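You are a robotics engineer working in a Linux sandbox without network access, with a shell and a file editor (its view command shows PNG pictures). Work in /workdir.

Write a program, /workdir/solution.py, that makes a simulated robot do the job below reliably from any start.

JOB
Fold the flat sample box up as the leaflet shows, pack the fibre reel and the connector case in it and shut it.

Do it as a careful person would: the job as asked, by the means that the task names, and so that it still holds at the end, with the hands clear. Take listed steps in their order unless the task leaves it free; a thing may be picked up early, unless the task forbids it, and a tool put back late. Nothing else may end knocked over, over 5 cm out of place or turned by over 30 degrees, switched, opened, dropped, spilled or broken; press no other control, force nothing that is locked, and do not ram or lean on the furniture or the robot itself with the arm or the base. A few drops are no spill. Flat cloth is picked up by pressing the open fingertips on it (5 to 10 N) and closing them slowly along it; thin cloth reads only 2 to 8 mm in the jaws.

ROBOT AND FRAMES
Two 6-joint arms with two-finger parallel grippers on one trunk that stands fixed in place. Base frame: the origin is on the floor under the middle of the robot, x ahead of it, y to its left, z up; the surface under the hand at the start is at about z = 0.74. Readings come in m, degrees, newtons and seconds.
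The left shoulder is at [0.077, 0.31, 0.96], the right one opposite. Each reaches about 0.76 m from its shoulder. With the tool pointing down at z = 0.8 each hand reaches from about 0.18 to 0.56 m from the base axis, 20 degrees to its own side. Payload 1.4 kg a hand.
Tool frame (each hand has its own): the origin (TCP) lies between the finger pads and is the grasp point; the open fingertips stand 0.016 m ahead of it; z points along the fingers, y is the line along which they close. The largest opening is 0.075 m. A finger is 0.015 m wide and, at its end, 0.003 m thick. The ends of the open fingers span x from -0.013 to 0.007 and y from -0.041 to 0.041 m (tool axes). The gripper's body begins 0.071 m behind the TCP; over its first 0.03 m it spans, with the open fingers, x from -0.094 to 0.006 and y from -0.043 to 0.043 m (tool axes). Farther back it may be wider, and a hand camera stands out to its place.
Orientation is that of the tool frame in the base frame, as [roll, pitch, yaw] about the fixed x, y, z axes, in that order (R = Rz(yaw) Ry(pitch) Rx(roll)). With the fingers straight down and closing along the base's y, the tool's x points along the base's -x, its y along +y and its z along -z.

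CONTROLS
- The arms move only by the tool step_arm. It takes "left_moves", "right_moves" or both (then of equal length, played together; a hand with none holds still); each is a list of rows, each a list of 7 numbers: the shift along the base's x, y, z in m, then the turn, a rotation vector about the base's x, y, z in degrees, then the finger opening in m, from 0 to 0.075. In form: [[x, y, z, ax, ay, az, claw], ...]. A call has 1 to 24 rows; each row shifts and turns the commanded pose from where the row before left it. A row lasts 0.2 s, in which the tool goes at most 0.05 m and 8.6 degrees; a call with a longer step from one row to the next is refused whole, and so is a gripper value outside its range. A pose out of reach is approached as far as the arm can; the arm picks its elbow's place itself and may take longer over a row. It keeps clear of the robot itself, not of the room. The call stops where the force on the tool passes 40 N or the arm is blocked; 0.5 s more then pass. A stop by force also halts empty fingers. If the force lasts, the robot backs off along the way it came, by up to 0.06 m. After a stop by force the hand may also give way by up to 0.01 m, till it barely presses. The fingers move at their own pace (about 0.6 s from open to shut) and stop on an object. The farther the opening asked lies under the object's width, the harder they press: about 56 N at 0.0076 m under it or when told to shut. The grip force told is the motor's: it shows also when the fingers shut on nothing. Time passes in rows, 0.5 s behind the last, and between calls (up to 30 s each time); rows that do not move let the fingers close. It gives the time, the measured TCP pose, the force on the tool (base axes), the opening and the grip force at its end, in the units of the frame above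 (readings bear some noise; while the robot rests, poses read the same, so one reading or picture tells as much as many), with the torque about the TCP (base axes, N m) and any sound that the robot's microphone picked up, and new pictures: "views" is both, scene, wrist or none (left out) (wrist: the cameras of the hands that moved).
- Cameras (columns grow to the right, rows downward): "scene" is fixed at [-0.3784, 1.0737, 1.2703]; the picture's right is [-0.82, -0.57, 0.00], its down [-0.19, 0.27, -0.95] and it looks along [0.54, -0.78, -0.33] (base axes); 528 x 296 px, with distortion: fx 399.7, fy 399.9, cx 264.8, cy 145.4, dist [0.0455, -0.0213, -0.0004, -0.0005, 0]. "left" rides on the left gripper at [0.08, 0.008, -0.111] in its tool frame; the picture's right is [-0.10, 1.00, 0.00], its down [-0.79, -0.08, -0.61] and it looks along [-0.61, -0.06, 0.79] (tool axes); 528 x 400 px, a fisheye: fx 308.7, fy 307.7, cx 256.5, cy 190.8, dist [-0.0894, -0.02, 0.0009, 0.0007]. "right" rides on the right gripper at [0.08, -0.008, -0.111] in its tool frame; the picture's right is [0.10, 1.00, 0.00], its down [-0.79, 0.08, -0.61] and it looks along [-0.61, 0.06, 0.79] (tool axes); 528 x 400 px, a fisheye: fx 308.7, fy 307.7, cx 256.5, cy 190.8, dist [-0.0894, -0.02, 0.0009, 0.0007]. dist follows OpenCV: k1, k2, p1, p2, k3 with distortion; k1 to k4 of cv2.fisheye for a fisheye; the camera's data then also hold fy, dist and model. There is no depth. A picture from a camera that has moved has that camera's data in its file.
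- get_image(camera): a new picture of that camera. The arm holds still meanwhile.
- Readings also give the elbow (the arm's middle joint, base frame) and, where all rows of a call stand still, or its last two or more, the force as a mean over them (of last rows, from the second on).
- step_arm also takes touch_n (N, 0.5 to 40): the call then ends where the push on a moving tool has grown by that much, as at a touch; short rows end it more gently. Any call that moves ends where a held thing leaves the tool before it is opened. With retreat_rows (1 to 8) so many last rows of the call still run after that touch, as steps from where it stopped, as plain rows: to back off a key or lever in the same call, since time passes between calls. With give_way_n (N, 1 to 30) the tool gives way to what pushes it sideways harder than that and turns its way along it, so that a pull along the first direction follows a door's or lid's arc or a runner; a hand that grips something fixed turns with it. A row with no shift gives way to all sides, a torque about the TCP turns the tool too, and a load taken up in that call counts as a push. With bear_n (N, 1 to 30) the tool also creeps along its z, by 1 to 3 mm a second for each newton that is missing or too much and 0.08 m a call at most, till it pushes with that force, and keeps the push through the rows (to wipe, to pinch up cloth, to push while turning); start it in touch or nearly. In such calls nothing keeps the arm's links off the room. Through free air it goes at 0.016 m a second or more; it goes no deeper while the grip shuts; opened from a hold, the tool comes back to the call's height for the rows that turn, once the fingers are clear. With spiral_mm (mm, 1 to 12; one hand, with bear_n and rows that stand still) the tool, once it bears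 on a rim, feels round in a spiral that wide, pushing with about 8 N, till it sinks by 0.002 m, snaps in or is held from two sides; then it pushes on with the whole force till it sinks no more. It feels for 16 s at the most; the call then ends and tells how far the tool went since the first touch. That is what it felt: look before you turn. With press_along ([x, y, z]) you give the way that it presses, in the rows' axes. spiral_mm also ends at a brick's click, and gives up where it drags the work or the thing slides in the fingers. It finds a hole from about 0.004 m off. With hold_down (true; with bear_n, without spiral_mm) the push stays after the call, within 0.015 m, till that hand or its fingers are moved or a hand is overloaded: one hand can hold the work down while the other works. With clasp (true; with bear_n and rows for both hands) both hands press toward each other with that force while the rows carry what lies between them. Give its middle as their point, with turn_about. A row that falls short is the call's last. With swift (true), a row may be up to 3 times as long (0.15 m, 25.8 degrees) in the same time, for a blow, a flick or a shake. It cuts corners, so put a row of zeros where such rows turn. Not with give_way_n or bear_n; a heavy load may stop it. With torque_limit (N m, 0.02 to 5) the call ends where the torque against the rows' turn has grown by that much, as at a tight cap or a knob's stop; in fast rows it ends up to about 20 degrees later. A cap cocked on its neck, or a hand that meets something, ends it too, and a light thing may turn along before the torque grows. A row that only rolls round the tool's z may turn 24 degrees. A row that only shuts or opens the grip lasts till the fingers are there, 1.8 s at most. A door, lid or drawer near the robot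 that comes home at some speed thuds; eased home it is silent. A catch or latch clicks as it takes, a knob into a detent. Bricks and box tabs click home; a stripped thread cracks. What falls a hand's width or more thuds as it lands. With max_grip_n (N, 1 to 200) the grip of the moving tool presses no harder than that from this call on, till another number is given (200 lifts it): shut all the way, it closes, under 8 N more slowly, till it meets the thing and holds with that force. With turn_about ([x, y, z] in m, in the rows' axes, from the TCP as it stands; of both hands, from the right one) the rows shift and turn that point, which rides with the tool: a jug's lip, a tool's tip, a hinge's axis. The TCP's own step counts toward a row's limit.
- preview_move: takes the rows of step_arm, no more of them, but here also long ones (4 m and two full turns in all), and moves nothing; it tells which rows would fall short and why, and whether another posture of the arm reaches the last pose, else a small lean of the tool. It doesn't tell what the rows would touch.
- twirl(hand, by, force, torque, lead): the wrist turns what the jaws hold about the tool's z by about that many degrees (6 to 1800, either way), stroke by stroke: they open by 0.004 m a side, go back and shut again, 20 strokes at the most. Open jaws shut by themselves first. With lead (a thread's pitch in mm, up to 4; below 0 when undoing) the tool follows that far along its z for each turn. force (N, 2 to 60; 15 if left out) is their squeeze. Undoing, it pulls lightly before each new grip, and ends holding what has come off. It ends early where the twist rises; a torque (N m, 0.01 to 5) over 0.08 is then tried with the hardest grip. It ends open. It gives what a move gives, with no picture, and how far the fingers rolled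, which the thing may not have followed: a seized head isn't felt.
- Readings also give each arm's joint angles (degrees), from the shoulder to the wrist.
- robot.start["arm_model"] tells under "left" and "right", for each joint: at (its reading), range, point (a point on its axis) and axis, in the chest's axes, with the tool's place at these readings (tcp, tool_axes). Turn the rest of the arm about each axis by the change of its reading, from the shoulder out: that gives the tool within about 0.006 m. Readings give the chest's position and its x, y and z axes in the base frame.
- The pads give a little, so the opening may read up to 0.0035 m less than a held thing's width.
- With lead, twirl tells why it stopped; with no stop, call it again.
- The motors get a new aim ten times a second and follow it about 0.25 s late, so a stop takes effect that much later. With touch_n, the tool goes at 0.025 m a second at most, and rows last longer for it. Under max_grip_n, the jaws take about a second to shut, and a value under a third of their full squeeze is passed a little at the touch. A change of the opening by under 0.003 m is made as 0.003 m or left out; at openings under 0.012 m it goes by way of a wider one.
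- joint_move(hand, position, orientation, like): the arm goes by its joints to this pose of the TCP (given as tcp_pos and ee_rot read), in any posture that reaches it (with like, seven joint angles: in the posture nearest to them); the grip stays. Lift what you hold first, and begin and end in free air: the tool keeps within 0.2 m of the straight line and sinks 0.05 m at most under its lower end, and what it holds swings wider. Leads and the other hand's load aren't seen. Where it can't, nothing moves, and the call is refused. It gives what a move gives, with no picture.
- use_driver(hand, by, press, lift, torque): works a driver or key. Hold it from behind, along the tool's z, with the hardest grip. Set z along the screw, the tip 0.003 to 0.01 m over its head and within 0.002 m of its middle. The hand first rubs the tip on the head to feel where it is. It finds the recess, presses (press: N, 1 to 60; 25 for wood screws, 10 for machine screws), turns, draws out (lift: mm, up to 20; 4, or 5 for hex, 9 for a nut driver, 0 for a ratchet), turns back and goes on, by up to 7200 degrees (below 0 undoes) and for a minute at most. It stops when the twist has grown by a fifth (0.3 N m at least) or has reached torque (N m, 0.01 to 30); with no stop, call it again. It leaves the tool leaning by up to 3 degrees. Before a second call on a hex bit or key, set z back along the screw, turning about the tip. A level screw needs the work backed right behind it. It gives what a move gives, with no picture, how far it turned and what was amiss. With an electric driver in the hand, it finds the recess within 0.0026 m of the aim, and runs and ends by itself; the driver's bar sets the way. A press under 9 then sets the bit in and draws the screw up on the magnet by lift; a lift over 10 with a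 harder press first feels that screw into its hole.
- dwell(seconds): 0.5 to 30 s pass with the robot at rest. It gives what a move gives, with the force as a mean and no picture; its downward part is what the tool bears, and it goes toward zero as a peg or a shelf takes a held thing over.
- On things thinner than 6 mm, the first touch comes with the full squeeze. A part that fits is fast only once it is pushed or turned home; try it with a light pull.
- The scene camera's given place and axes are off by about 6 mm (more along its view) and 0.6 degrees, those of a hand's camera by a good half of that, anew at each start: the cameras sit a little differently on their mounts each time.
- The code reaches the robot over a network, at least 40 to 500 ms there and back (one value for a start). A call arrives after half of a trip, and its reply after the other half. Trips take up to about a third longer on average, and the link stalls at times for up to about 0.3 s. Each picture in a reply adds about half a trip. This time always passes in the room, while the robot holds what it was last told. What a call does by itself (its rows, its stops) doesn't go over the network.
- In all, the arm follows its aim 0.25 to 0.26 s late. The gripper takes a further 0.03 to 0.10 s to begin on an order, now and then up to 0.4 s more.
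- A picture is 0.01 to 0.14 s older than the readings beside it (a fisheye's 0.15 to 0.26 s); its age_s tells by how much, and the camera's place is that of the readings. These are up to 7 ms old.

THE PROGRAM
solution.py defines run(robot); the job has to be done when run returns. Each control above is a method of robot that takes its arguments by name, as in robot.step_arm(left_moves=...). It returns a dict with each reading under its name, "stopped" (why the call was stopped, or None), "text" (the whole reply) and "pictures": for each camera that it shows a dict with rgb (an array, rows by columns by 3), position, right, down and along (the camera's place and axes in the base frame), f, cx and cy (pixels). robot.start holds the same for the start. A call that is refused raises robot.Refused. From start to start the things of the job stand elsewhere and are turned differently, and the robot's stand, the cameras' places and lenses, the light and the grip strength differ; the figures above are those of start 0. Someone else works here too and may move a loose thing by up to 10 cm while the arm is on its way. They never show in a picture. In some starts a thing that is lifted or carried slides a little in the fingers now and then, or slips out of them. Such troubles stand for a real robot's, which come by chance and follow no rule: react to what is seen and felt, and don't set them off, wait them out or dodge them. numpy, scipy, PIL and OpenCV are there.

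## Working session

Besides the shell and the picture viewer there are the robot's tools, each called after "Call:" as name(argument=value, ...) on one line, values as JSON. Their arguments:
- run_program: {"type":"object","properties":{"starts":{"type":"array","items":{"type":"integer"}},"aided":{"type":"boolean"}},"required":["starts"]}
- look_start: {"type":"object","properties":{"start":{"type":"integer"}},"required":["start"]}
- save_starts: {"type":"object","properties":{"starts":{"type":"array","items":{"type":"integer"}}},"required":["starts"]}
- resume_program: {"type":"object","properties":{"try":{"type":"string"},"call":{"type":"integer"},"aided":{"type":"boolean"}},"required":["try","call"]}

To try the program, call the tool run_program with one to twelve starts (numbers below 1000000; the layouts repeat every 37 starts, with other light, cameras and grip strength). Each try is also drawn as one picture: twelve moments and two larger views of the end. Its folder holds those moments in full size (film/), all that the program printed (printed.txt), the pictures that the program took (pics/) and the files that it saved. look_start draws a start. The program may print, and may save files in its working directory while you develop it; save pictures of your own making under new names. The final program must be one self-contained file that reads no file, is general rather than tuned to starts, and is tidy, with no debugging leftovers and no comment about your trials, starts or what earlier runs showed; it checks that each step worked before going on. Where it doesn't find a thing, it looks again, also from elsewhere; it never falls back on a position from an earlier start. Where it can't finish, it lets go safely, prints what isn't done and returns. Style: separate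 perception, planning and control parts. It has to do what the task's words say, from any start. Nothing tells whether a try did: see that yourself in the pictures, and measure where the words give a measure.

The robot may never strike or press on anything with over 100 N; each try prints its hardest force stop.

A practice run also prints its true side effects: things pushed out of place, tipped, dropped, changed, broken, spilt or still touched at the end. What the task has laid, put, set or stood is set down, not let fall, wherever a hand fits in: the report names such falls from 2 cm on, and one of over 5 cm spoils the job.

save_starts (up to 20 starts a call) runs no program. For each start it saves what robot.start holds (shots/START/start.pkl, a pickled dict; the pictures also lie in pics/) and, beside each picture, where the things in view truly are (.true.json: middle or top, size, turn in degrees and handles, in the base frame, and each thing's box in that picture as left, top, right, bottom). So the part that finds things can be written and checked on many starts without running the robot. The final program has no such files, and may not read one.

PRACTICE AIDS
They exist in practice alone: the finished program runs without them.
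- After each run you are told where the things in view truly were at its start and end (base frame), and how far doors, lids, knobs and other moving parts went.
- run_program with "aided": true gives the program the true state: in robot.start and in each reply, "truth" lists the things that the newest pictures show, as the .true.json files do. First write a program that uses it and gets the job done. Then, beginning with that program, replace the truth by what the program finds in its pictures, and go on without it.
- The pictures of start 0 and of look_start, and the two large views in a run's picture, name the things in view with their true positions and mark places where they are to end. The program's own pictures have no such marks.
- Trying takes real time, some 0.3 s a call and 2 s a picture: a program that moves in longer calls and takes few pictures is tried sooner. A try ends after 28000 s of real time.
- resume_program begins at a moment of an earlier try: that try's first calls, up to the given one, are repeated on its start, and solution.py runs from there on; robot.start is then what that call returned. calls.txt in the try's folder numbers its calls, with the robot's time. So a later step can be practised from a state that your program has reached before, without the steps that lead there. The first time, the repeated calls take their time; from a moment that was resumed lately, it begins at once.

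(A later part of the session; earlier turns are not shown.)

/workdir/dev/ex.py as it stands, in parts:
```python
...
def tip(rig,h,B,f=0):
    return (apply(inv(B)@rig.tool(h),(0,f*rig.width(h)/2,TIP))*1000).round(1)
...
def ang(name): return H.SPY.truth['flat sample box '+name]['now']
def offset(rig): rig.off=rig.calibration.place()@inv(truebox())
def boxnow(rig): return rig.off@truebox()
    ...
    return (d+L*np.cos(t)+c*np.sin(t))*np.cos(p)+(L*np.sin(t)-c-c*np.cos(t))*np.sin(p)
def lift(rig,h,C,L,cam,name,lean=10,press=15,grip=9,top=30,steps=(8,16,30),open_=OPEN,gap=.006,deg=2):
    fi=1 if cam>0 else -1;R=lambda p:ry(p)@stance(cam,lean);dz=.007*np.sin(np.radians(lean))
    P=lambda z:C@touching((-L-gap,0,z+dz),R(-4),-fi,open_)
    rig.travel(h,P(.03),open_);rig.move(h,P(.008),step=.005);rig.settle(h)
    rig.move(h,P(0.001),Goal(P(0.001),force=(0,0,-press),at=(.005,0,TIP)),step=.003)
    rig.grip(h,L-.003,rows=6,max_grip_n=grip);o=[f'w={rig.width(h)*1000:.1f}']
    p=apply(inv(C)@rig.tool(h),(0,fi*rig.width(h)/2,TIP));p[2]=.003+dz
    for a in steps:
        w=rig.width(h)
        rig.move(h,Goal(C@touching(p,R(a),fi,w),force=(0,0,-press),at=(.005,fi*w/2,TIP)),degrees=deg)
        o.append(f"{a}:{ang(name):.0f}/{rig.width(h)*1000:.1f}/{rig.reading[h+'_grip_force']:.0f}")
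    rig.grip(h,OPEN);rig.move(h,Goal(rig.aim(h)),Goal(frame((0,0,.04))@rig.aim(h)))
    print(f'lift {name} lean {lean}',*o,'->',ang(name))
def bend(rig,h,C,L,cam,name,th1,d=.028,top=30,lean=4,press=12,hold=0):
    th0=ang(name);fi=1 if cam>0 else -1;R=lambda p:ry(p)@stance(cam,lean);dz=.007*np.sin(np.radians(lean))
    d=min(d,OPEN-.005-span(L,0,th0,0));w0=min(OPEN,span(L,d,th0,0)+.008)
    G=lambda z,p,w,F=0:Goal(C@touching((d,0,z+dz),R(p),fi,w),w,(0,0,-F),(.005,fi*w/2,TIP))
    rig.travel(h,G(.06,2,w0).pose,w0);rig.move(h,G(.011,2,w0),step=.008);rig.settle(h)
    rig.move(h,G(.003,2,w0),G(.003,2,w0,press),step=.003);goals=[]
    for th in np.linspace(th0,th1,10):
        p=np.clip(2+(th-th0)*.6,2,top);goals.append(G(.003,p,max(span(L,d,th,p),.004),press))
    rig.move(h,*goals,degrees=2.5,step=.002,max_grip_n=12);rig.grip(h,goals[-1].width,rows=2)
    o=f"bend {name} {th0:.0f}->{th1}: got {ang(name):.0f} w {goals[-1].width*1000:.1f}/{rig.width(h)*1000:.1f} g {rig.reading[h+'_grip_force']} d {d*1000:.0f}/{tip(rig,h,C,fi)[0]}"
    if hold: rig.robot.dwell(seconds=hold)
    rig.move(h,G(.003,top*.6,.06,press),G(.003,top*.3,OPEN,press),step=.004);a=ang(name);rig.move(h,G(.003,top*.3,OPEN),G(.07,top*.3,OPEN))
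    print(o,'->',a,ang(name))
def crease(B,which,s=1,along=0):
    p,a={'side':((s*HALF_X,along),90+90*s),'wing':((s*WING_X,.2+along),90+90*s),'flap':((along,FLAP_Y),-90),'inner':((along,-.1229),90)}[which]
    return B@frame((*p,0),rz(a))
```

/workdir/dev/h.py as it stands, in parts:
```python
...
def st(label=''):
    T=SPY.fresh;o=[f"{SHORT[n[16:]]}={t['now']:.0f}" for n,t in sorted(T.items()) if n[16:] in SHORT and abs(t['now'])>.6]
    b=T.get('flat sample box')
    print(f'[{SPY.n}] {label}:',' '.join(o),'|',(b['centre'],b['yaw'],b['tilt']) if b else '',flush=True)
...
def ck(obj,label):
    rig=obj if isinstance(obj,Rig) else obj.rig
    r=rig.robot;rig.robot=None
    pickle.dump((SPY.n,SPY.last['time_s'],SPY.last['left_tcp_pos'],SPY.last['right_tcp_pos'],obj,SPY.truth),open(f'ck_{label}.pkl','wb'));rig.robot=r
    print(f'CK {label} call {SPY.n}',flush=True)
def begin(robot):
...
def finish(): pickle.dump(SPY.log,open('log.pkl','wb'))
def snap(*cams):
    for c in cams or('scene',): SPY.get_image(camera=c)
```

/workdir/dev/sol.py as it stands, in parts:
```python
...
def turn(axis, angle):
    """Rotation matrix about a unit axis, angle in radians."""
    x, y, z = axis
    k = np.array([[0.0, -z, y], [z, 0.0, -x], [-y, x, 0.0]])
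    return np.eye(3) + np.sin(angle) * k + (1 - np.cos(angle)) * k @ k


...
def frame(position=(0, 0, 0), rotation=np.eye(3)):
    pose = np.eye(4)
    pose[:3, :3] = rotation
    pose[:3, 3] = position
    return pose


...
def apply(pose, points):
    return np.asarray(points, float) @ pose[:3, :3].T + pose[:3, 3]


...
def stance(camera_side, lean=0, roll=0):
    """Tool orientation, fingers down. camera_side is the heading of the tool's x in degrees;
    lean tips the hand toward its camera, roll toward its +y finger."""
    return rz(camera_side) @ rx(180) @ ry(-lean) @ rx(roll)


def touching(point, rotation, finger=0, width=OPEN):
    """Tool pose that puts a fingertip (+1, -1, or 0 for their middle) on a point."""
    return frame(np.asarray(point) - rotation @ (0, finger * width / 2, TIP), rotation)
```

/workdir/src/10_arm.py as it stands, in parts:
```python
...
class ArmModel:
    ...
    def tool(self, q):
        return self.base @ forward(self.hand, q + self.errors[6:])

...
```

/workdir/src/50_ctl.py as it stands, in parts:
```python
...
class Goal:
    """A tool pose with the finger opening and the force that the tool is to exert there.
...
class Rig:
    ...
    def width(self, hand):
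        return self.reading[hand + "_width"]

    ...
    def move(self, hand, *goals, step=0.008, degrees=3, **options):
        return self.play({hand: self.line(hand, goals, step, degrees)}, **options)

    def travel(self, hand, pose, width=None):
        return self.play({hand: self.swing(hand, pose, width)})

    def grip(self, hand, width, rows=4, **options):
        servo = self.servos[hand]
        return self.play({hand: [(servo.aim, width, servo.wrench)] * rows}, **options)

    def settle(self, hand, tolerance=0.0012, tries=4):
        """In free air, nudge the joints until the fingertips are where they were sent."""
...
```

Call:
resume_program(try="010_start1", call=47, aided=true)

```text
start 1: the program ran to its end; ended at 347 s after 91 calls; force stops 0; side effects: none; picture: runs/014_start1/film.png
truly, at the start (base frame, m): flat sample box middle [0.434, 0.067, 0.741], turned -3.0 degrees; fibre reel middle [0.481, -0.137, 0.753], turned -35.0 degrees; flat sample box inside top [0.435, 0.068, 0.743], turned -3.0 degrees; connector case middle [0.465, -0.249, 0.752], turned 51.0 degrees; flat sample box left side middle [0.326, 0.072, 0.741], turned to 0.0 degrees (shut 90.0, open 0.0); flat sample box left back ear middle [0.332, 0.17, 0.741], turned to 0.0 degrees (shut 90.0, open 0.0); flat sample box back wall middle [0.44, 0.165, 0.741], turned to -0.0 degrees (shut 90.0, open 0.0); flat sample box left front ear middle [0.321, -0.028, 0.741], turned to -0.0 degrees (shut 90.0, open 0.0); flat sample box left lid wing middle [0.347, 0.266, 0.741], turned to 0.0 degrees (shut 90.0, open 0.0); flat sample box front wall middle [0.429, -0.032, 0.741], turned to -0.0 degrees (shut 90.0, open 0.0); flat sample box lid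 middle [0.445, 0.258, 0.741], turned to 0.0 degrees (shut 90.0, open 0.0); flat sample box wall top middle [0.428, -0.056, 0.741], turned to -0.0 degrees (shut 90.0, open 0.0); flat sample box inner wall middle [0.427, -0.081, 0.741], turned to 0.0 degrees (shut 90.0, open 0.0); flat sample box right side middle [0.542, 0.061, 0.741], turned to 0.0 degrees (shut 90.0, open 0.0); flat sample box right back ear middle [0.547, 0.158, 0.741], turned to 0.0 degrees (shut 90.0, open 0.0); flat sample box lid flap middle [0.449, 0.346, 0.741], turned to 0.0 degrees (shut 90.0, open 0.0)
truly, at the end (base frame, m): flat sample box middle [0.413, 0.064, 0.742], turned -5.0 degrees; fibre reel middle [0.481, -0.137, 0.753], turned -35.0 degrees; flat sample box inside top [0.413, 0.065, 0.743], turned -5.0 degrees; connector case middle [0.465, -0.249, 0.752], turned 51.0 degrees; flat sample box left side middle [0.305, 0.073, 0.742], turned to 0.0 degrees (shut 90.0, open 0.0); flat sample box left back ear middle [0.314, 0.17, 0.742], turned to 0.1 degrees (shut 90.0, open 0.0); flat sample box left front ear middle [0.297, -0.027, 0.742], turned to 0.0 degrees (shut 90.0, open 0.0); flat sample box front wall middle [0.405, -0.034, 0.742], turned to 0.0 degrees (shut 90.0, open 0.0); flat sample box back wall middle [0.421, 0.162, 0.742], turned to -0.0 degrees (shut 90.0, open 0.0); flat sample box wall top middle [0.403, -0.059, 0.742], turned to -0.0 degrees (shut 90.0, open 0.0); flat sample box inner wall middle [0.401, -0.084, 0.742], turned to -0.0 degrees (shut 90.0, open 0.0); flat sample box right side middle [0.521, 0.055, 0.742], turned to 0.0 degrees (shut 90.0, open 0.0); flat sample box left lid wing middle [0.331, 0.265, 0.742], turned to 0.0 degrees (shut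 90.0, open 0.0); flat sample box lid middle [0.429, 0.254, 0.741], turned to -0.0 degrees (shut 90.0, open 0.0); flat sample box right back ear middle [0.529, 0.152, 0.742], turned to 0.0 degrees (shut 90.0, open 0.0); flat sample box right front ear middle [0.512, -0.045, 0.742], turned to 0.0 degrees (shut 90.0, open 0.0)
truly, parts that move: flat sample box left side turns from 90 (shut) to 0 (open) degrees: 0 at the start, 0 to 0 on the way, 0 at the end; flat sample box left back ear turns from 90 (shut) to 0 (open) degrees: 0 at the start, 0 to 0.1 on the way, 0.1 at the end; flat sample box back wall turns from 90 (shut) to 0 (open) degrees: -0 at the start, -0 to -0 on the way, -0 at the end; flat sample box left front ear turns from 90 (shut) to 0 (open) degrees: -0 at the start, -0 to -0 on the way, 0 at the end; flat sample box left lid wing turns from 90 (shut) to 0 (open) degrees: 0 at the start, 0 to 0 on the way, 0 at the end; flat sample box front wall turns from 90 (shut) to 0 (open) degrees: -0 at the start, -0 to -0 on the way, 0 at the end; flat sample box lid turns from 90 (shut) to 0 (open) degrees: 0 at the start, 0 to 0 on the way, -0 at the end; flat sample box wall top turns from 90 (shut) to 0 (open) degrees: -0 at the start, -0 to -0 on the way, -0 at the end
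resumed 010_start1/ck_cal.pkl
lift left side lean 14 w=52.5 8:0/41.9/0 16:0/38.5/0 30:0/40.6/0 -> 0.0
lift left side lean 14 w=51.7 8:0/41.1/0 16:0/40.8/0 30:0/40.6/0 -> 0.0
lift left side lean 14 w=51.5 8:0/40.8/0 16:0/40.6/0 30:0/40.3/0 -> 0.0
bend left side 0->90: got 0 w 45.4/46.8 g 0.0 d 27/25.0 -> 0.0 0.0
bend left side 0->90: got 0 w 45.4/45.2 g 0.1 d 27/20.5 -> 0.0 0.0
bend left side 0->120: got 0 w 24.1/23.4 g 0.0 d 27/18.7 -> 0.0 0.0
bend left side 0->135: got 0 w 20.2/20.3 g 0.1 d 27/19.8 -> 0.0 0.0
bend left side 0->150: got 0 w 15.8/16.4 g 0.2 d 27/18.6 -> 0.0 0.0
[136] after 30s:  | ([0.413, 0.064, 0.742], -5.0, 0)
CK side call 138
```

```bash
cd /workdir && cat > solution.py <<'E'
import sys; sys.path.insert(0,'/workdir/dev')
from ex import *
def trial(rig,h,C,L,cam,name,lean,yaw,grip,press=15,r0=-4,gap=.006):
    fi=1 if cam>0 else -1;R=lambda p:ry(p)@stance(cam+yaw,lean);dz=.007*np.sin(np.radians(abs(lean)))
    P=lambda z:C@touching((-L-gap,0,z+dz),R(r0),-fi)
    rig.move(h,Goal(P(.02),OPEN));rig.move(h,P(.008),step=.005);rig.settle(h,.002,2)
    rig.move(h,P(0.001),Goal(P(0.001),force=(0,0,-press),at=(.001,0,TIP)),step=.003)
    rig.grip(h,L-.003,rows=6,max_grip_n=grip);T=inv(C)@rig.tool(h)
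    o=[f'w={rig.width(h)*1000:.1f} g={rig.reading[h+"_grip_force"]} lean {np.degrees(np.arcsin(-T[2,0])):.1f} roll {np.degrees(np.arcsin(-T[2,1]))*fi:.1f}']
    p=apply(T,(0,fi*rig.width(h)/2,TIP));p[2]=.003+dz
    for a in (1,5):
        w=rig.width(h)
        rig.move(h,Goal(C@touching(p,R(a),fi,w),force=(0,0,-press),at=(.001,fi*w/2,TIP)),degrees=1.5)
        o.append(f"{a}:{ang(name):.1f}/dz{tip(rig,h,C,-fi)[2]-tip(rig,h,C,fi)[2]+3:.1f}/{rig.width(h)*1000:.1f}/{rig.reading[h+'_grip_force']:.0f}")
    rig.move(h,Goal(rig.aim(h),OPEN),Goal(frame((0,0,.02))@rig.aim(h)))
    print(f'{lean,yaw,grip,press,r0}',*o,'->',ang(name))
def run(robot):
    spy,rig,label=begin(robot)
    try:
        offset(rig);h='left';C=lambda *a:crease(boxnow(rig),*a)
        rig.travel(h,C('side',-1)@touching((0,0,.05),stance(90)))
        for a in[(0,0,9),(-4,0,9),(4,0,9),(-10,0,9),(8,0,9),(0,20,9),(0,-20,9),(10,20,9),(10,-20,9),(-10,20,9),(-10,-20,9),(0,0,5),(0,0,16),(0,0,9,8),(-20,0,9)]:
            trial(rig,h,C('side',-1),.043,90,'left side',*a)
    finally: finish()
E
```

```text
(no output)
```

Call:
resume_program(try="010_start1", call=47, aided=true)

```text
start 1: the program ran to its end; ended at 391 s after 115 calls; force stops 0; side effects: none; picture: runs/015_start1/film.png
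truly, at the start (base frame, m): flat sample box middle [0.434, 0.067, 0.741], turned -3.0 degrees; fibre reel middle [0.481, -0.137, 0.753], turned -35.0 degrees; flat sample box inside top [0.435, 0.068, 0.743], turned -3.0 degrees; connector case middle [0.465, -0.249, 0.752], turned 51.0 degrees; flat sample box left side middle [0.326, 0.072, 0.741], turned to 0.0 degrees (shut 90.0, open 0.0); flat sample box left back ear middle [0.332, 0.17, 0.741], turned to 0.0 degrees (shut 90.0, open 0.0); flat sample box back wall middle [0.44, 0.165, 0.741], turned to -0.0 degrees (shut 90.0, open 0.0); flat sample box left front ear middle [0.321, -0.028, 0.741], turned to -0.0 degrees (shut 90.0, open 0.0); flat sample box left lid wing middle [0.347, 0.266, 0.741], turned to 0.0 degrees (shut 90.0, open 0.0); flat sample box front wall middle [0.429, -0.032, 0.741], turned to -0.0 degrees (shut 90.0, open 0.0); flat sample box lid middle [0.445, 0.258, 0.741], turned to 0.0 degrees (shut 90.0, open 0.0); flat sample box wall top middle [0.428, -0.056, 0.741], turned to -0.0 degrees (shut 90.0, open 0.0); flat sample box inner wall middle [0.427, -0.081, 0.741], turned to 0.0 degrees (shut 90.0, open 0.0); flat sample box right side middle [0.542, 0.061, 0.741], turned to 0.0 degrees (shut 90.0, open 0.0); flat sample box right back ear middle [0.547, 0.158, 0.741], turned to 0.0 degrees (shut 90.0, open 0.0); flat sample box lid flap middle [0.449, 0.346, 0.741], turned to 0.0 degrees (shut 90.0, open 0.0)
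truly, at the end (base frame, m): flat sample box middle [0.45, 0.085, 0.742], turned 3.0 degrees; fibre reel middle [0.481, -0.137, 0.753], turned -35.0 degrees; flat sample box inside top [0.45, 0.087, 0.743], turned 3.0 degrees; connector case middle [0.465, -0.249, 0.752], turned 51.0 degrees; flat sample box left side middle [0.342, 0.08, 0.742], turned to 0.0 degrees (shut 90.0, open 0.0); flat sample box left front ear middle [0.347, -0.02, 0.742], turned to 0.1 degrees (shut 90.0, open 0.0); flat sample box left back ear middle [0.338, 0.177, 0.742], turned to 0.1 degrees (shut 90.0, open 0.0); flat sample box front wall middle [0.455, -0.013, 0.742], turned to 0.0 degrees (shut 90.0, open 0.0); flat sample box back wall middle [0.446, 0.183, 0.742], turned to -0.0 degrees (shut 90.0, open 0.0); flat sample box wall top middle [0.456, -0.038, 0.742], turned to -0.0 degrees (shut 90.0, open 0.0); flat sample box inner wall middle [0.457, -0.063, 0.742], turned to -0.0 degrees (shut 90.0, open 0.0); flat sample box left lid wing middle [0.343, 0.274, 0.742], turned to 0.0 degrees (shut 90.0, open 0.0); flat sample box right side middle [0.558, 0.09, 0.742], turned to 0.0 degrees (shut 90.0, open 0.0); flat sample box lid middle [0.441, 0.276, 0.742], turned to 0.0 degrees (shut 90.0, open 0.0); flat sample box right front ear middle [0.563, -0.01, 0.742], turned to 0.0 degrees (shut 90.0, open 0.0); flat sample box right back ear middle [0.554, 0.187, 0.742], turned to 0.0 degrees (shut 90.0, open 0.0)
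truly, parts that move: flat sample box left side turns from 90 (shut) to 0 (open) degrees: 0 at the start, 0 to 9.4 on the way, 0 at the end; flat sample box left back ear turns from 90 (shut) to 0 (open) degrees: 0 at the start, 0 to 0.1 on the way, 0.1 at the end; flat sample box back wall turns from 90 (shut) to 0 (open) degrees: -0 at the start, -0 to -0 on the way, -0 at the end; flat sample box left front ear turns from 90 (shut) to 0 (open) degrees: -0 at the start, -0 to 0.1 on the way, 0.1 at the end; flat sample box left lid wing turns from 90 (shut) to 0 (open) degrees: 0 at the start, 0 to 0 on the way, 0 at the end; flat sample box front wall turns from 90 (shut) to 0 (open) degrees: -0 at the start, -0 to 0.1 on the way, 0 at the end; flat sample box lid turns from 90 (shut) to 0 (open) degrees: 0 at the start, 0 to 0 on the way, 0 at the end; flat sample box wall top turns from 90 (shut) to 0 (open) degrees: -0 at the start, -0 to -0 on the way, -0 at the end
resumed 010_start1/ck_cal.pkl
(0, 0, 9, 15, -4) w=50.7 g=12.1 lean -1.5 roll -2.5 1:4.4/dz3.9/50.4/11 5:9.0/dz7.3/50.2/11 -> 0.0
(-4, 0, 9, 15, -4) w=46.3 g=8.1 lean -5.3 roll -2.5 1:3.5/dz3.7/46.3/8 5:7.9/dz6.7/46.0/7 -> 0.0
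(4, 0, 9, 15, -4) w=54.6 g=5.3 lean 3.1 roll -2.3 1:4.2/dz4.0/52.0/8 5:9.1/dz7.6/51.7/8 -> 0.0
(-10, 0, 9, 15, -4) w=49.7 g=6.9 lean -10.4 roll -2.4 1:4.1/dz4.1/49.4/6 5:8.1/dz6.9/49.4/6 -> 0.0
(8, 0, 9, 15, -4) w=54.6 g=5.6 lean 7.7 roll -2.3 1:3.8/dz4.2/51.5/6 5:9.0/dz7.9/48.9/9 -> 0.1
(0, 20, 9, 15, -4) w=58.0 g=6.5 lean 0.6 roll -2.4 1:4.2/dz4.3/55.4/9 5:8.3/dz7.5/55.1/7 -> 0.0
(0, -20, 9, 15, -4) w=59.0 g=9.5 lean -1.6 roll -2.1 1:4.1/dz4.2/58.8/8 5:8.9/dz8.0/58.5/7 -> 0.0
(10, 20, 9, 15, -4) w=40.0 g=2.2 lean 9.6 roll -3.3 1:-0.0/dz3.7/39.5/0 5:-0.0/dz5.9/39.5/0 -> 0.0
(10, -20, 9, 15, -4) w=55.6 g=11.9 lean 7.5 roll -2.4 1:4.6/dz4.5/55.4/11 5:9.4/dz8.1/55.1/9 -> 0.0
(-10, 20, 9, 15, -4) w=47.8 g=7.4 lean -9.5 roll -2.6 1:2.8/dz3.2/47.6/6 5:7.6/dz6.6/47.6/5 -> 0.1
(-10, -20, 9, 15, -4) w=41.6 g=2.8 lean -12.2 roll -1.7 1:-0.0/dz3.7/41.1/0 5:-0.0/dz6.4/40.8/0 -> 0.0
(0, 0, 5, 15, -4) w=57.5 g=4.8 lean 0.4 roll -2.4 1:4.4/dz4.0/57.5/4 5:8.3/dz7.8/57.2/3 -> 0.2
(0, 0, 16, 15, -4) w=51.0 g=10.2 lean -0.8 roll -2.6 1:4.8/dz4.2/45.5/10 5:9.2/dz7.4/42.4/8 -> 0.0
(0, 0, 9, 8, -4) w=49.9 g=5.4 lean -0.9 roll -2.8 1:3.4/dz4.1/41.6/3 5:0.7/dz7.5/40.8/0 -> 0.7
(-20, 0, 9, 15, -4) w=48.6 g=6.2 lean -20.0 roll -2.7 1:3.2/dz3.2/48.4/6 5:8.1/dz6.7/48.4/6 -> 0.0
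```

```bash
cd /workdir && python3 - <<'E'
s=open('dev/ex.py').read()
a=s.index('def lift(');b=s.index('def bend(')
s=s[:a]+'''def lift(rig,h,C,L,cam,name,lean=7,yaw=15,press=15,grip=7,steps=(8,16,24,32),open_=OPEN,gap=.006,deg=2):
    fi=1 if cam>0 else -1;R=lambda p:ry(p)@stance(cam-fi*yaw,lean);K=lambda f,w:np.array([.007,f*w/2,TIP])
    put=lambda p,r,k:C@frame(np.array(p)-r@k,r)
    P=lambda z:put((-L-gap,0,z),R(-4),K(-fi,open_))
    rig.travel(h,P(.03),open_);rig.move(h,P(.008),step=.005);rig.settle(h,.0015,3)
    rig.move(h,P(0.001),Goal(P(0.001),force=(0,0,-press),at=K(0,0)),step=.003)
    rig.grip(h,L-.003,rows=6,max_grip_n=grip);o=[f'w={rig.width(h)*1000:.1f}']
    p=apply(inv(C)@rig.tool(h),K(fi,rig.width(h)));p[2]=.003
    for a in steps:
        w=rig.width(h)
        rig.move(h,Goal(put(p,R(a),K(fi,w)),force=(0,0,-press),at=K(fi,w)),degrees=deg)
        o.append(f"{a}:{ang(name):.0f}/{rig.width(h)*1000:.1f}/{rig.reading[h+'_grip_force']:.0f}")
    rig.grip(h,OPEN);rig.move(h,Goal(rig.aim(h)),Goal(frame((0,0,.04))@rig.aim(h)))
    print(f'lift {name} lean {lean}',*o,'->',ang(name))
'''+s[b:]
open('dev/ex.py','w').write(s)
E
cat > solution.py <<'E'
import sys; sys.path.insert(0,'/workdir/dev')
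from ex import *
def run(robot):
    spy,rig,label=begin(robot)
    try:
        offset(rig);h='left';C=lambda *a:crease(boxnow(rig),*a)
        for i in range(3):
            if ang('left side')<20: lift(rig,h,C('side',-1),.043,90,'left side')
        if ang('left side')<10: return
        for th,hold in((90,0),(90,20),(120,0),(135,0),(150,0)): bend(rig,h,C('side',-1),.043,90,'left side',th,hold=hold)
        spy.dwell(seconds=30);st('after 30s');snap('scene');rig.grip(h,OPEN,rows=1);ck(rig,'side')
    finally: finish()
E
```

```text
(no output)
```

Call:
resume_program(try="010_start1", call=47, aided=true)

```text
start 1: the program ran to its end; ended at 178 s after 34 calls; force stops 0; side effects: none; picture: runs/016_start1/film.png
truly, at the start (base frame, m): flat sample box middle [0.434, 0.067, 0.741], turned -3.0 degrees; fibre reel middle [0.481, -0.137, 0.753], turned -35.0 degrees; flat sample box inside top [0.435, 0.068, 0.743], turned -3.0 degrees; connector case middle [0.465, -0.249, 0.752], turned 51.0 degrees; flat sample box left side middle [0.326, 0.072, 0.741], turned to 0.0 degrees (shut 90.0, open 0.0); flat sample box left back ear middle [0.332, 0.17, 0.741], turned to 0.0 degrees (shut 90.0, open 0.0); flat sample box back wall middle [0.44, 0.165, 0.741], turned to -0.0 degrees (shut 90.0, open 0.0); flat sample box left front ear middle [0.321, -0.028, 0.741], turned to -0.0 degrees (shut 90.0, open 0.0); flat sample box left lid wing middle [0.347, 0.266, 0.741], turned to 0.0 degrees (shut 90.0, open 0.0); flat sample box front wall middle [0.429, -0.032, 0.741], turned to -0.0 degrees (shut 90.0, open 0.0); flat sample box lid middle [0.445, 0.258, 0.741], turned to 0.0 degrees (shut 90.0, open 0.0); flat sample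 box wall top middle [0.428, -0.056, 0.741], turned to -0.0 degrees (shut 90.0, open 0.0); flat sample box inner wall middle [0.427, -0.081, 0.741], turned to 0.0 degrees (shut 90.0, open 0.0); flat sample box right side middle [0.542, 0.061, 0.741], turned to 0.0 degrees (shut 90.0, open 0.0); flat sample box right back ear middle [0.547, 0.158, 0.741], turned to 0.0 degrees (shut 90.0, open 0.0); flat sample box lid flap middle [0.449, 0.346, 0.741], turned to 0.0 degrees (shut 90.0, open 0.0)
truly, at the end (base frame, m): flat sample box middle [0.423, 0.067, 0.742], turned -4.0 degrees; fibre reel middle [0.481, -0.137, 0.753], turned -35.0 degrees; flat sample box inside top [0.423, 0.069, 0.743], turned -4.0 degrees; connector case middle [0.465, -0.249, 0.752], turned 51.0 degrees; flat sample box left side middle [0.315, 0.075, 0.742], turned to 0.0 degrees (shut 90.0, open 0.0); flat sample box left front ear middle [0.308, -0.025, 0.742], turned to 0.0 degrees (shut 90.0, open 0.0); flat sample box front wall middle [0.416, -0.031, 0.742], turned to 0.0 degrees (shut 90.0, open 0.0); flat sample box left back ear middle [0.323, 0.172, 0.742], turned to 0.0 degrees (shut 90.0, open 0.0); flat sample box wall top middle [0.414, -0.056, 0.742], turned to -0.0 degrees (shut 90.0, open 0.0); flat sample box back wall middle [0.43, 0.165, 0.742], turned to -0.0 degrees (shut 90.0, open 0.0); flat sample box inner wall middle [0.412, -0.08, 0.742], turned to -0.0 degrees (shut 90.0, open 0.0); flat sample box right side middle [0.531, 0.059, 0.742], turned to 0.0 degrees (shut 90.0, open 0.0); flat sample box right front ear middle [0.523, -0.041, 0.742], turned to 0.0 degrees (shut 90.0, open 0.0); flat sample box left lid wing middle [0.34, 0.268, 0.742], turned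 to 0.0 degrees (shut 90.0, open 0.0); flat sample box right back ear middle [0.538, 0.156, 0.742], turned to 0.0 degrees (shut 90.0, open 0.0); flat sample box lid middle [0.437, 0.258, 0.742], turned to -0.0 degrees (shut 90.0, open 0.0)
truly, parts that move: flat sample box left side turns from 90 (shut) to 0 (open) degrees: 0 at the start, 0 to 12.4 on the way, 0 at the end; flat sample box left back ear turns from 90 (shut) to 0 (open) degrees: 0 at the start, 0 to 0 on the way, 0 at the end; flat sample box back wall turns from 90 (shut) to 0 (open) degrees: -0 at the start, -0 to -0 on the way, -0 at the end; flat sample box left front ear turns from 90 (shut) to 0 (open) degrees: -0 at the start, -0 to -0 on the way, 0 at the end; flat sample box left lid wing turns from 90 (shut) to 0 (open) degrees: 0 at the start, 0 to 0 on the way, 0 at the end; flat sample box front wall turns from 90 (shut) to 0 (open) degrees: -0 at the start, -0 to -0 on the way, 0 at the end; flat sample box lid turns from 90 (shut) to 0 (open) degrees: 0 at the start, 0 to 0 on the way, -0 at the end; flat sample box wall top turns from 90 (shut) to 0 (open) degrees: -0 at the start, -0 to -0 on the way, -0 at the end
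resumed 010_start1/ck_cal.pkl
lift left side lean 7 w=54.9 8:0/41.1/0 16:0/41.1/0 24:0/40.8/0 32:0/40.8/0 -> 0.0
lift left side lean 7 w=55.6 8:12/55.1/7 16:0/40.6/0 24:0/40.3/0 32:0/40.0/0 -> 0.0
lift left side lean 7 w=55.4 8:0/41.6/0 16:0/41.1/0 24:0/41.1/0 32:0/40.8/0 -> 0.0
```

```bash
cd /workdir && python3 - <<'E'
s=open('dev/ex.py').read()
a=s.index('def lift(');b=s.index('def bend(')
s=s[:a]+'''def lift(rig,h,C,L,cam,name,steps,lean=4,yaw=15,press=15,grip=7,open_=OPEN,gap=.005,deg=1.5,r0=-3.2):
    fi=1 if cam>0 else -1;R0=stance(cam-fi*yaw,lean,-fi*0);K=lambda f,w:np.array([.007,f*w/2,TIP])
    R0=turn(R0[:,0]*(1,1,0)/norm(R0[:2,0]),np.radians(r0*fi))@R0
    R=lambda a,b:ry(a)@rx(b*fi)@R0
    put=lambda p,r,k:C@frame(np.array(p)-r@k,r)
    P=lambda z:put((-L-gap,0,z),R(0,0),K(-fi,open_))
    rig.travel(h,P(.03),open_);rig.move(h,P(.008),step=.005);rig.settle(h,.0015,3)
    rig.move(h,P(0.001),Goal(P(0.001),force=(0,0,-press),at=K(0,0)),step=.003)
    rig.grip(h,L-.003,rows=6,max_grip_n=grip);o=[f'w={rig.width(h)*1000:.1f}']
    p=apply(inv(C)@rig.tool(h),K(fi,rig.width(h)));p[2]=.003
    for a in steps:
        w=rig.width(h)
        rig.move(h,Goal(put(p,R(*a),K(fi,w)),force=(0,0,-press),at=K(fi,w)),degrees=deg)
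        o.append(f"{a}:{ang(name):.0f}/{rig.width(h)*1000:.1f}/{rig.reading[h+'_grip_force']:.0f}")
        if ang(name)<1: break
    rig.grip(h,OPEN);rig.move(h,Goal(rig.aim(h)),Goal(frame((0,0,.04))@rig.aim(h)))
    print(f'lift {name} lean {lean} yaw {yaw}',*o,'->',ang(name))
'''+s[b:]
open('dev/ex.py','w').write(s)
E
cat > solution.py <<'E'
import sys; sys.path.insert(0,'/workdir/dev')
from ex import *
def run(robot):
    spy,rig,label=begin(robot)
    try:
        offset(rig);h='left';C=lambda *a:crease(boxnow(rig),*a)
        A=[(a,0) for a in(4,8,10,12,14,16,20,30)];Bv=[(2,0),(2,6),(2,12),(2,18),(2,24),(5,24),(8,24),(12,24),(16,24)]
        lift(rig,h,C('side',-1),.043,90,'left side',A,lean=0,yaw=0)
        lift(rig,h,C('wing',-1),.035,90,'left lid wing',Bv,lean=4,yaw=25)
        lift(rig,h,C('wing',1),.035,-90,'right lid wing',A,lean=-5,yaw=-12)
        lift(rig,h,C('flap'),.035,-90,'lid flap',A,lean=5,yaw=12)
    finally: finish()
E
```

```text
(no output)
```

Call:
resume_program(try="010_start1", call=47, aided=true)

```text
start 1: the program ran to its end; ended at 198 s after 43 calls; force stops 0; side effects: none; picture: runs/017_start1/film.png
truly, at the start (base frame, m): flat sample box middle [0.434, 0.067, 0.741], turned -3.0 degrees; fibre reel middle [0.481, -0.137, 0.753], turned -35.0 degrees; flat sample box inside top [0.435, 0.068, 0.743], turned -3.0 degrees; connector case middle [0.465, -0.249, 0.752], turned 51.0 degrees; flat sample box left side middle [0.326, 0.072, 0.741], turned to 0.0 degrees (shut 90.0, open 0.0); flat sample box left back ear middle [0.332, 0.17, 0.741], turned to 0.0 degrees (shut 90.0, open 0.0); flat sample box back wall middle [0.44, 0.165, 0.741], turned to -0.0 degrees (shut 90.0, open 0.0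); flat sample box left front ear middle [0.321, -0.028, 0.741], turned to -0.0 degrees (shut 90.0, open 0.0); flat sample box left lid wing middle [0.347, 0.266, 0.741], turned to 0.0 degrees (shut 90.0, open 0.0); flat sample box front wall middle [0.429, -0.032, 0.741], turned to -0.0 degrees (shut 90.0, open 0.0); flat sample box lid middle [0.445, 0.258, 0.741], turned to 0.0 degrees (shut 90.0, open 0.0); flat sample box wall top middle [0.428, -0.056, 0.741], turned to -0.0 degrees (shut 90.0, open 0.0); flat sample box inner wall middle [0.427, -0.081, 0.741], turned to 0.0 degrees (shut 90.0, open 0.0); flat sample box right side middle [0.542, 0.061, 0.741], turned to 0.0 degrees (shut 90.0, open 0.0); flat sample box right back ear middle [0.547, 0.158, 0.741], turned to 0.0 degrees (shut 90.0, open 0.0); flat sample box lid flap middle [0.449, 0.346, 0.741], turned to 0.0 degrees (shut 90.0, open 0.0)
truly, at the end (base frame, m): flat sample box middle [0.427, 0.067, 0.742], turned -3.0 degrees; fibre reel middle [0.481, -0.137, 0.753], turned -35.0 degrees; flat sample box inside top [0.428, 0.068, 0.743], turned -3.0 degrees; connector case middle [0.465, -0.249, 0.752], turned 51.0 degrees; flat sample box lid flap middle [0.444, 0.346, 0.742], turned to 0.3 degrees (shut 90.0, open 0.0); flat sample box lid middle [0.439, 0.258, 0.741], turned to -0.0 degrees (shut 90.0, open 0.0); flat sample box left lid wing middle [0.341, 0.266, 0.742], turned to 0.7 degrees (shut 90.0, open 0.0); flat sample box right lid wing middle [0.537, 0.255, 0.742], turned to 0.1 degrees (shut 90.0, open 0.0); flat sample box back wall middle [0.433, 0.165, 0.742], turned to 0.0 degrees (shut 90.0, open 0.0); flat sample box left back ear middle [0.326, 0.171, 0.742], turned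 to 0.0 degrees (shut 90.0, open 0.0); flat sample box right back ear middle [0.541, 0.158, 0.742], turned to 0.0 degrees (shut 90.0, open 0.0); flat sample box left side middle [0.319, 0.073, 0.742], turned to 0.0 degrees (shut 90.0, open 0.0); flat sample box right side middle [0.535, 0.06, 0.742], turned to 0.0 degrees (shut 90.0, open 0.0); flat sample box inner wall middle [0.419, -0.081, 0.742], turned to 0.0 degrees (shut 90.0, open 0.0); flat sample box wall top middle [0.42, -0.056, 0.741], turned to 0.0 degrees (shut 90.0, open 0.0); flat sample box front wall middle [0.422, -0.031, 0.742], turned to -0.0 degrees (shut 90.0, open 0.0)
truly, parts that move: flat sample box left side turns from 90 (shut) to 0 (open) degrees: 0 at the start, 0 to 9.3 on the way, 0 at the end; flat sample box left back ear turns from 90 (shut) to 0 (open) degrees: 0 at the start, 0 to 0 on the way, 0 at the end; flat sample box back wall turns from 90 (shut) to 0 (open) degrees: -0 at the start, -0.1 to -0 on the way, 0 at the end; flat sample box left front ear turns from 90 (shut) to 0 (open) degrees: -0 at the start, -0 to -0 on the way, 0 at the end; flat sample box left lid wing turns from 90 (shut) to 0 (open) degrees: 0 at the start, 0 to 6.3 on the way, 0.7 at the end; flat sample box front wall turns from 90 (shut) to 0 (open) degrees: -0 at the start, -0 to -0 on the way, -0 at the end; flat sample box lid turns from 90 (shut) to 0 (open) degrees: 0 at the start, 0 to 0.1 on the way, -0 at the end; flat sample box wall top turns from 90 (shut) to 0 (open) degrees: -0 at the start, -0 to -0 on the way, 0 at the end
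resumed 010_start1/ck_cal.pkl
lift left side lean 0 yaw 0 w=62.1 (4, 0):4/62.1/6 (8, 0):9/61.9/5 (10, 0):0/48.9/0 -> 0.0
lift left lid wing lean 4 yaw 25 w=62.4 (2, 0):3/62.4/10 (2, 6):6/61.6/7 (2, 12):1/42.1/0 -> 0.7
lift right lid wing lean -5 yaw -12 w=64.5 (4, 0):5/64.2/8 (8, 0):0/47.1/0 -> 0.1
  !! 89 None ["left hand out of reach, approached as far as the arm can: row 1 (row 1: the arm can't take that pose from this posture; short by 0.0 m and 5.0 degrees)"]
lift lid flap lean 5 yaw 12 w=63.2 (4, 0):5/63.2/5 (8, 0):0/46.8/0 -> 0.3
```

```bash
cd /workdir && ls && wc -l src/*.py dev/*.py && cat solution.py
```

```text
build.py
dev
pics
runs
shots
solution.py
src
start0
summ.py
   93 src/00_head.py
   92 src/10_arm.py
   54 src/20_box.py
  236 src/30_see.py
   43 src/40_cal.py
  184 src/50_ctl.py
   15 src/60_plan.py
   24 dev/an1.py
   18 dev/an2.py
   55 dev/common.py
   30 dev/dims.py
   63 dev/ex.py
   42 dev/fing.py
   65 dev/fit0.py
   74 dev/geo.py
   47 dev/h.py
   56 dev/kin.py
    4 dev/lg.py
   33 dev/lib0.py
  715 dev/sol.py
    9 dev/t1.py
   15 dev/t2.py
   18 dev/v.py
 1985 total
import sys; sys.path.insert(0,'/workdir/dev')
from ex import *
def run(robot):
    spy,rig,label=begin(robot)
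    try:
        offset(rig);h='left';C=lambda *a:crease(boxnow(rig),*a)
        A=[(a,0) for a in(4,8,10,12,14,16,20,30)];Bv=[(2,0),(2,6),(2,12),(2,18),(2,24),(5,24),(8,24),(12,24),(16,24)]
        lift(rig,h,C('side',-1),.043,90,'left side',A,lean=0,yaw=0)
        lift(rig,h,C('wing',-1),.035,90,'left lid wing',Bv,lean=4,yaw=25)
        lift(rig,h,C('wing',1),.035,-90,'right lid wing',A,lean=-5,yaw=-12)
        lift(rig,h,C('flap'),.035,-90,'lid flap',A,lean=5,yaw=12)
    finally: finish()
```

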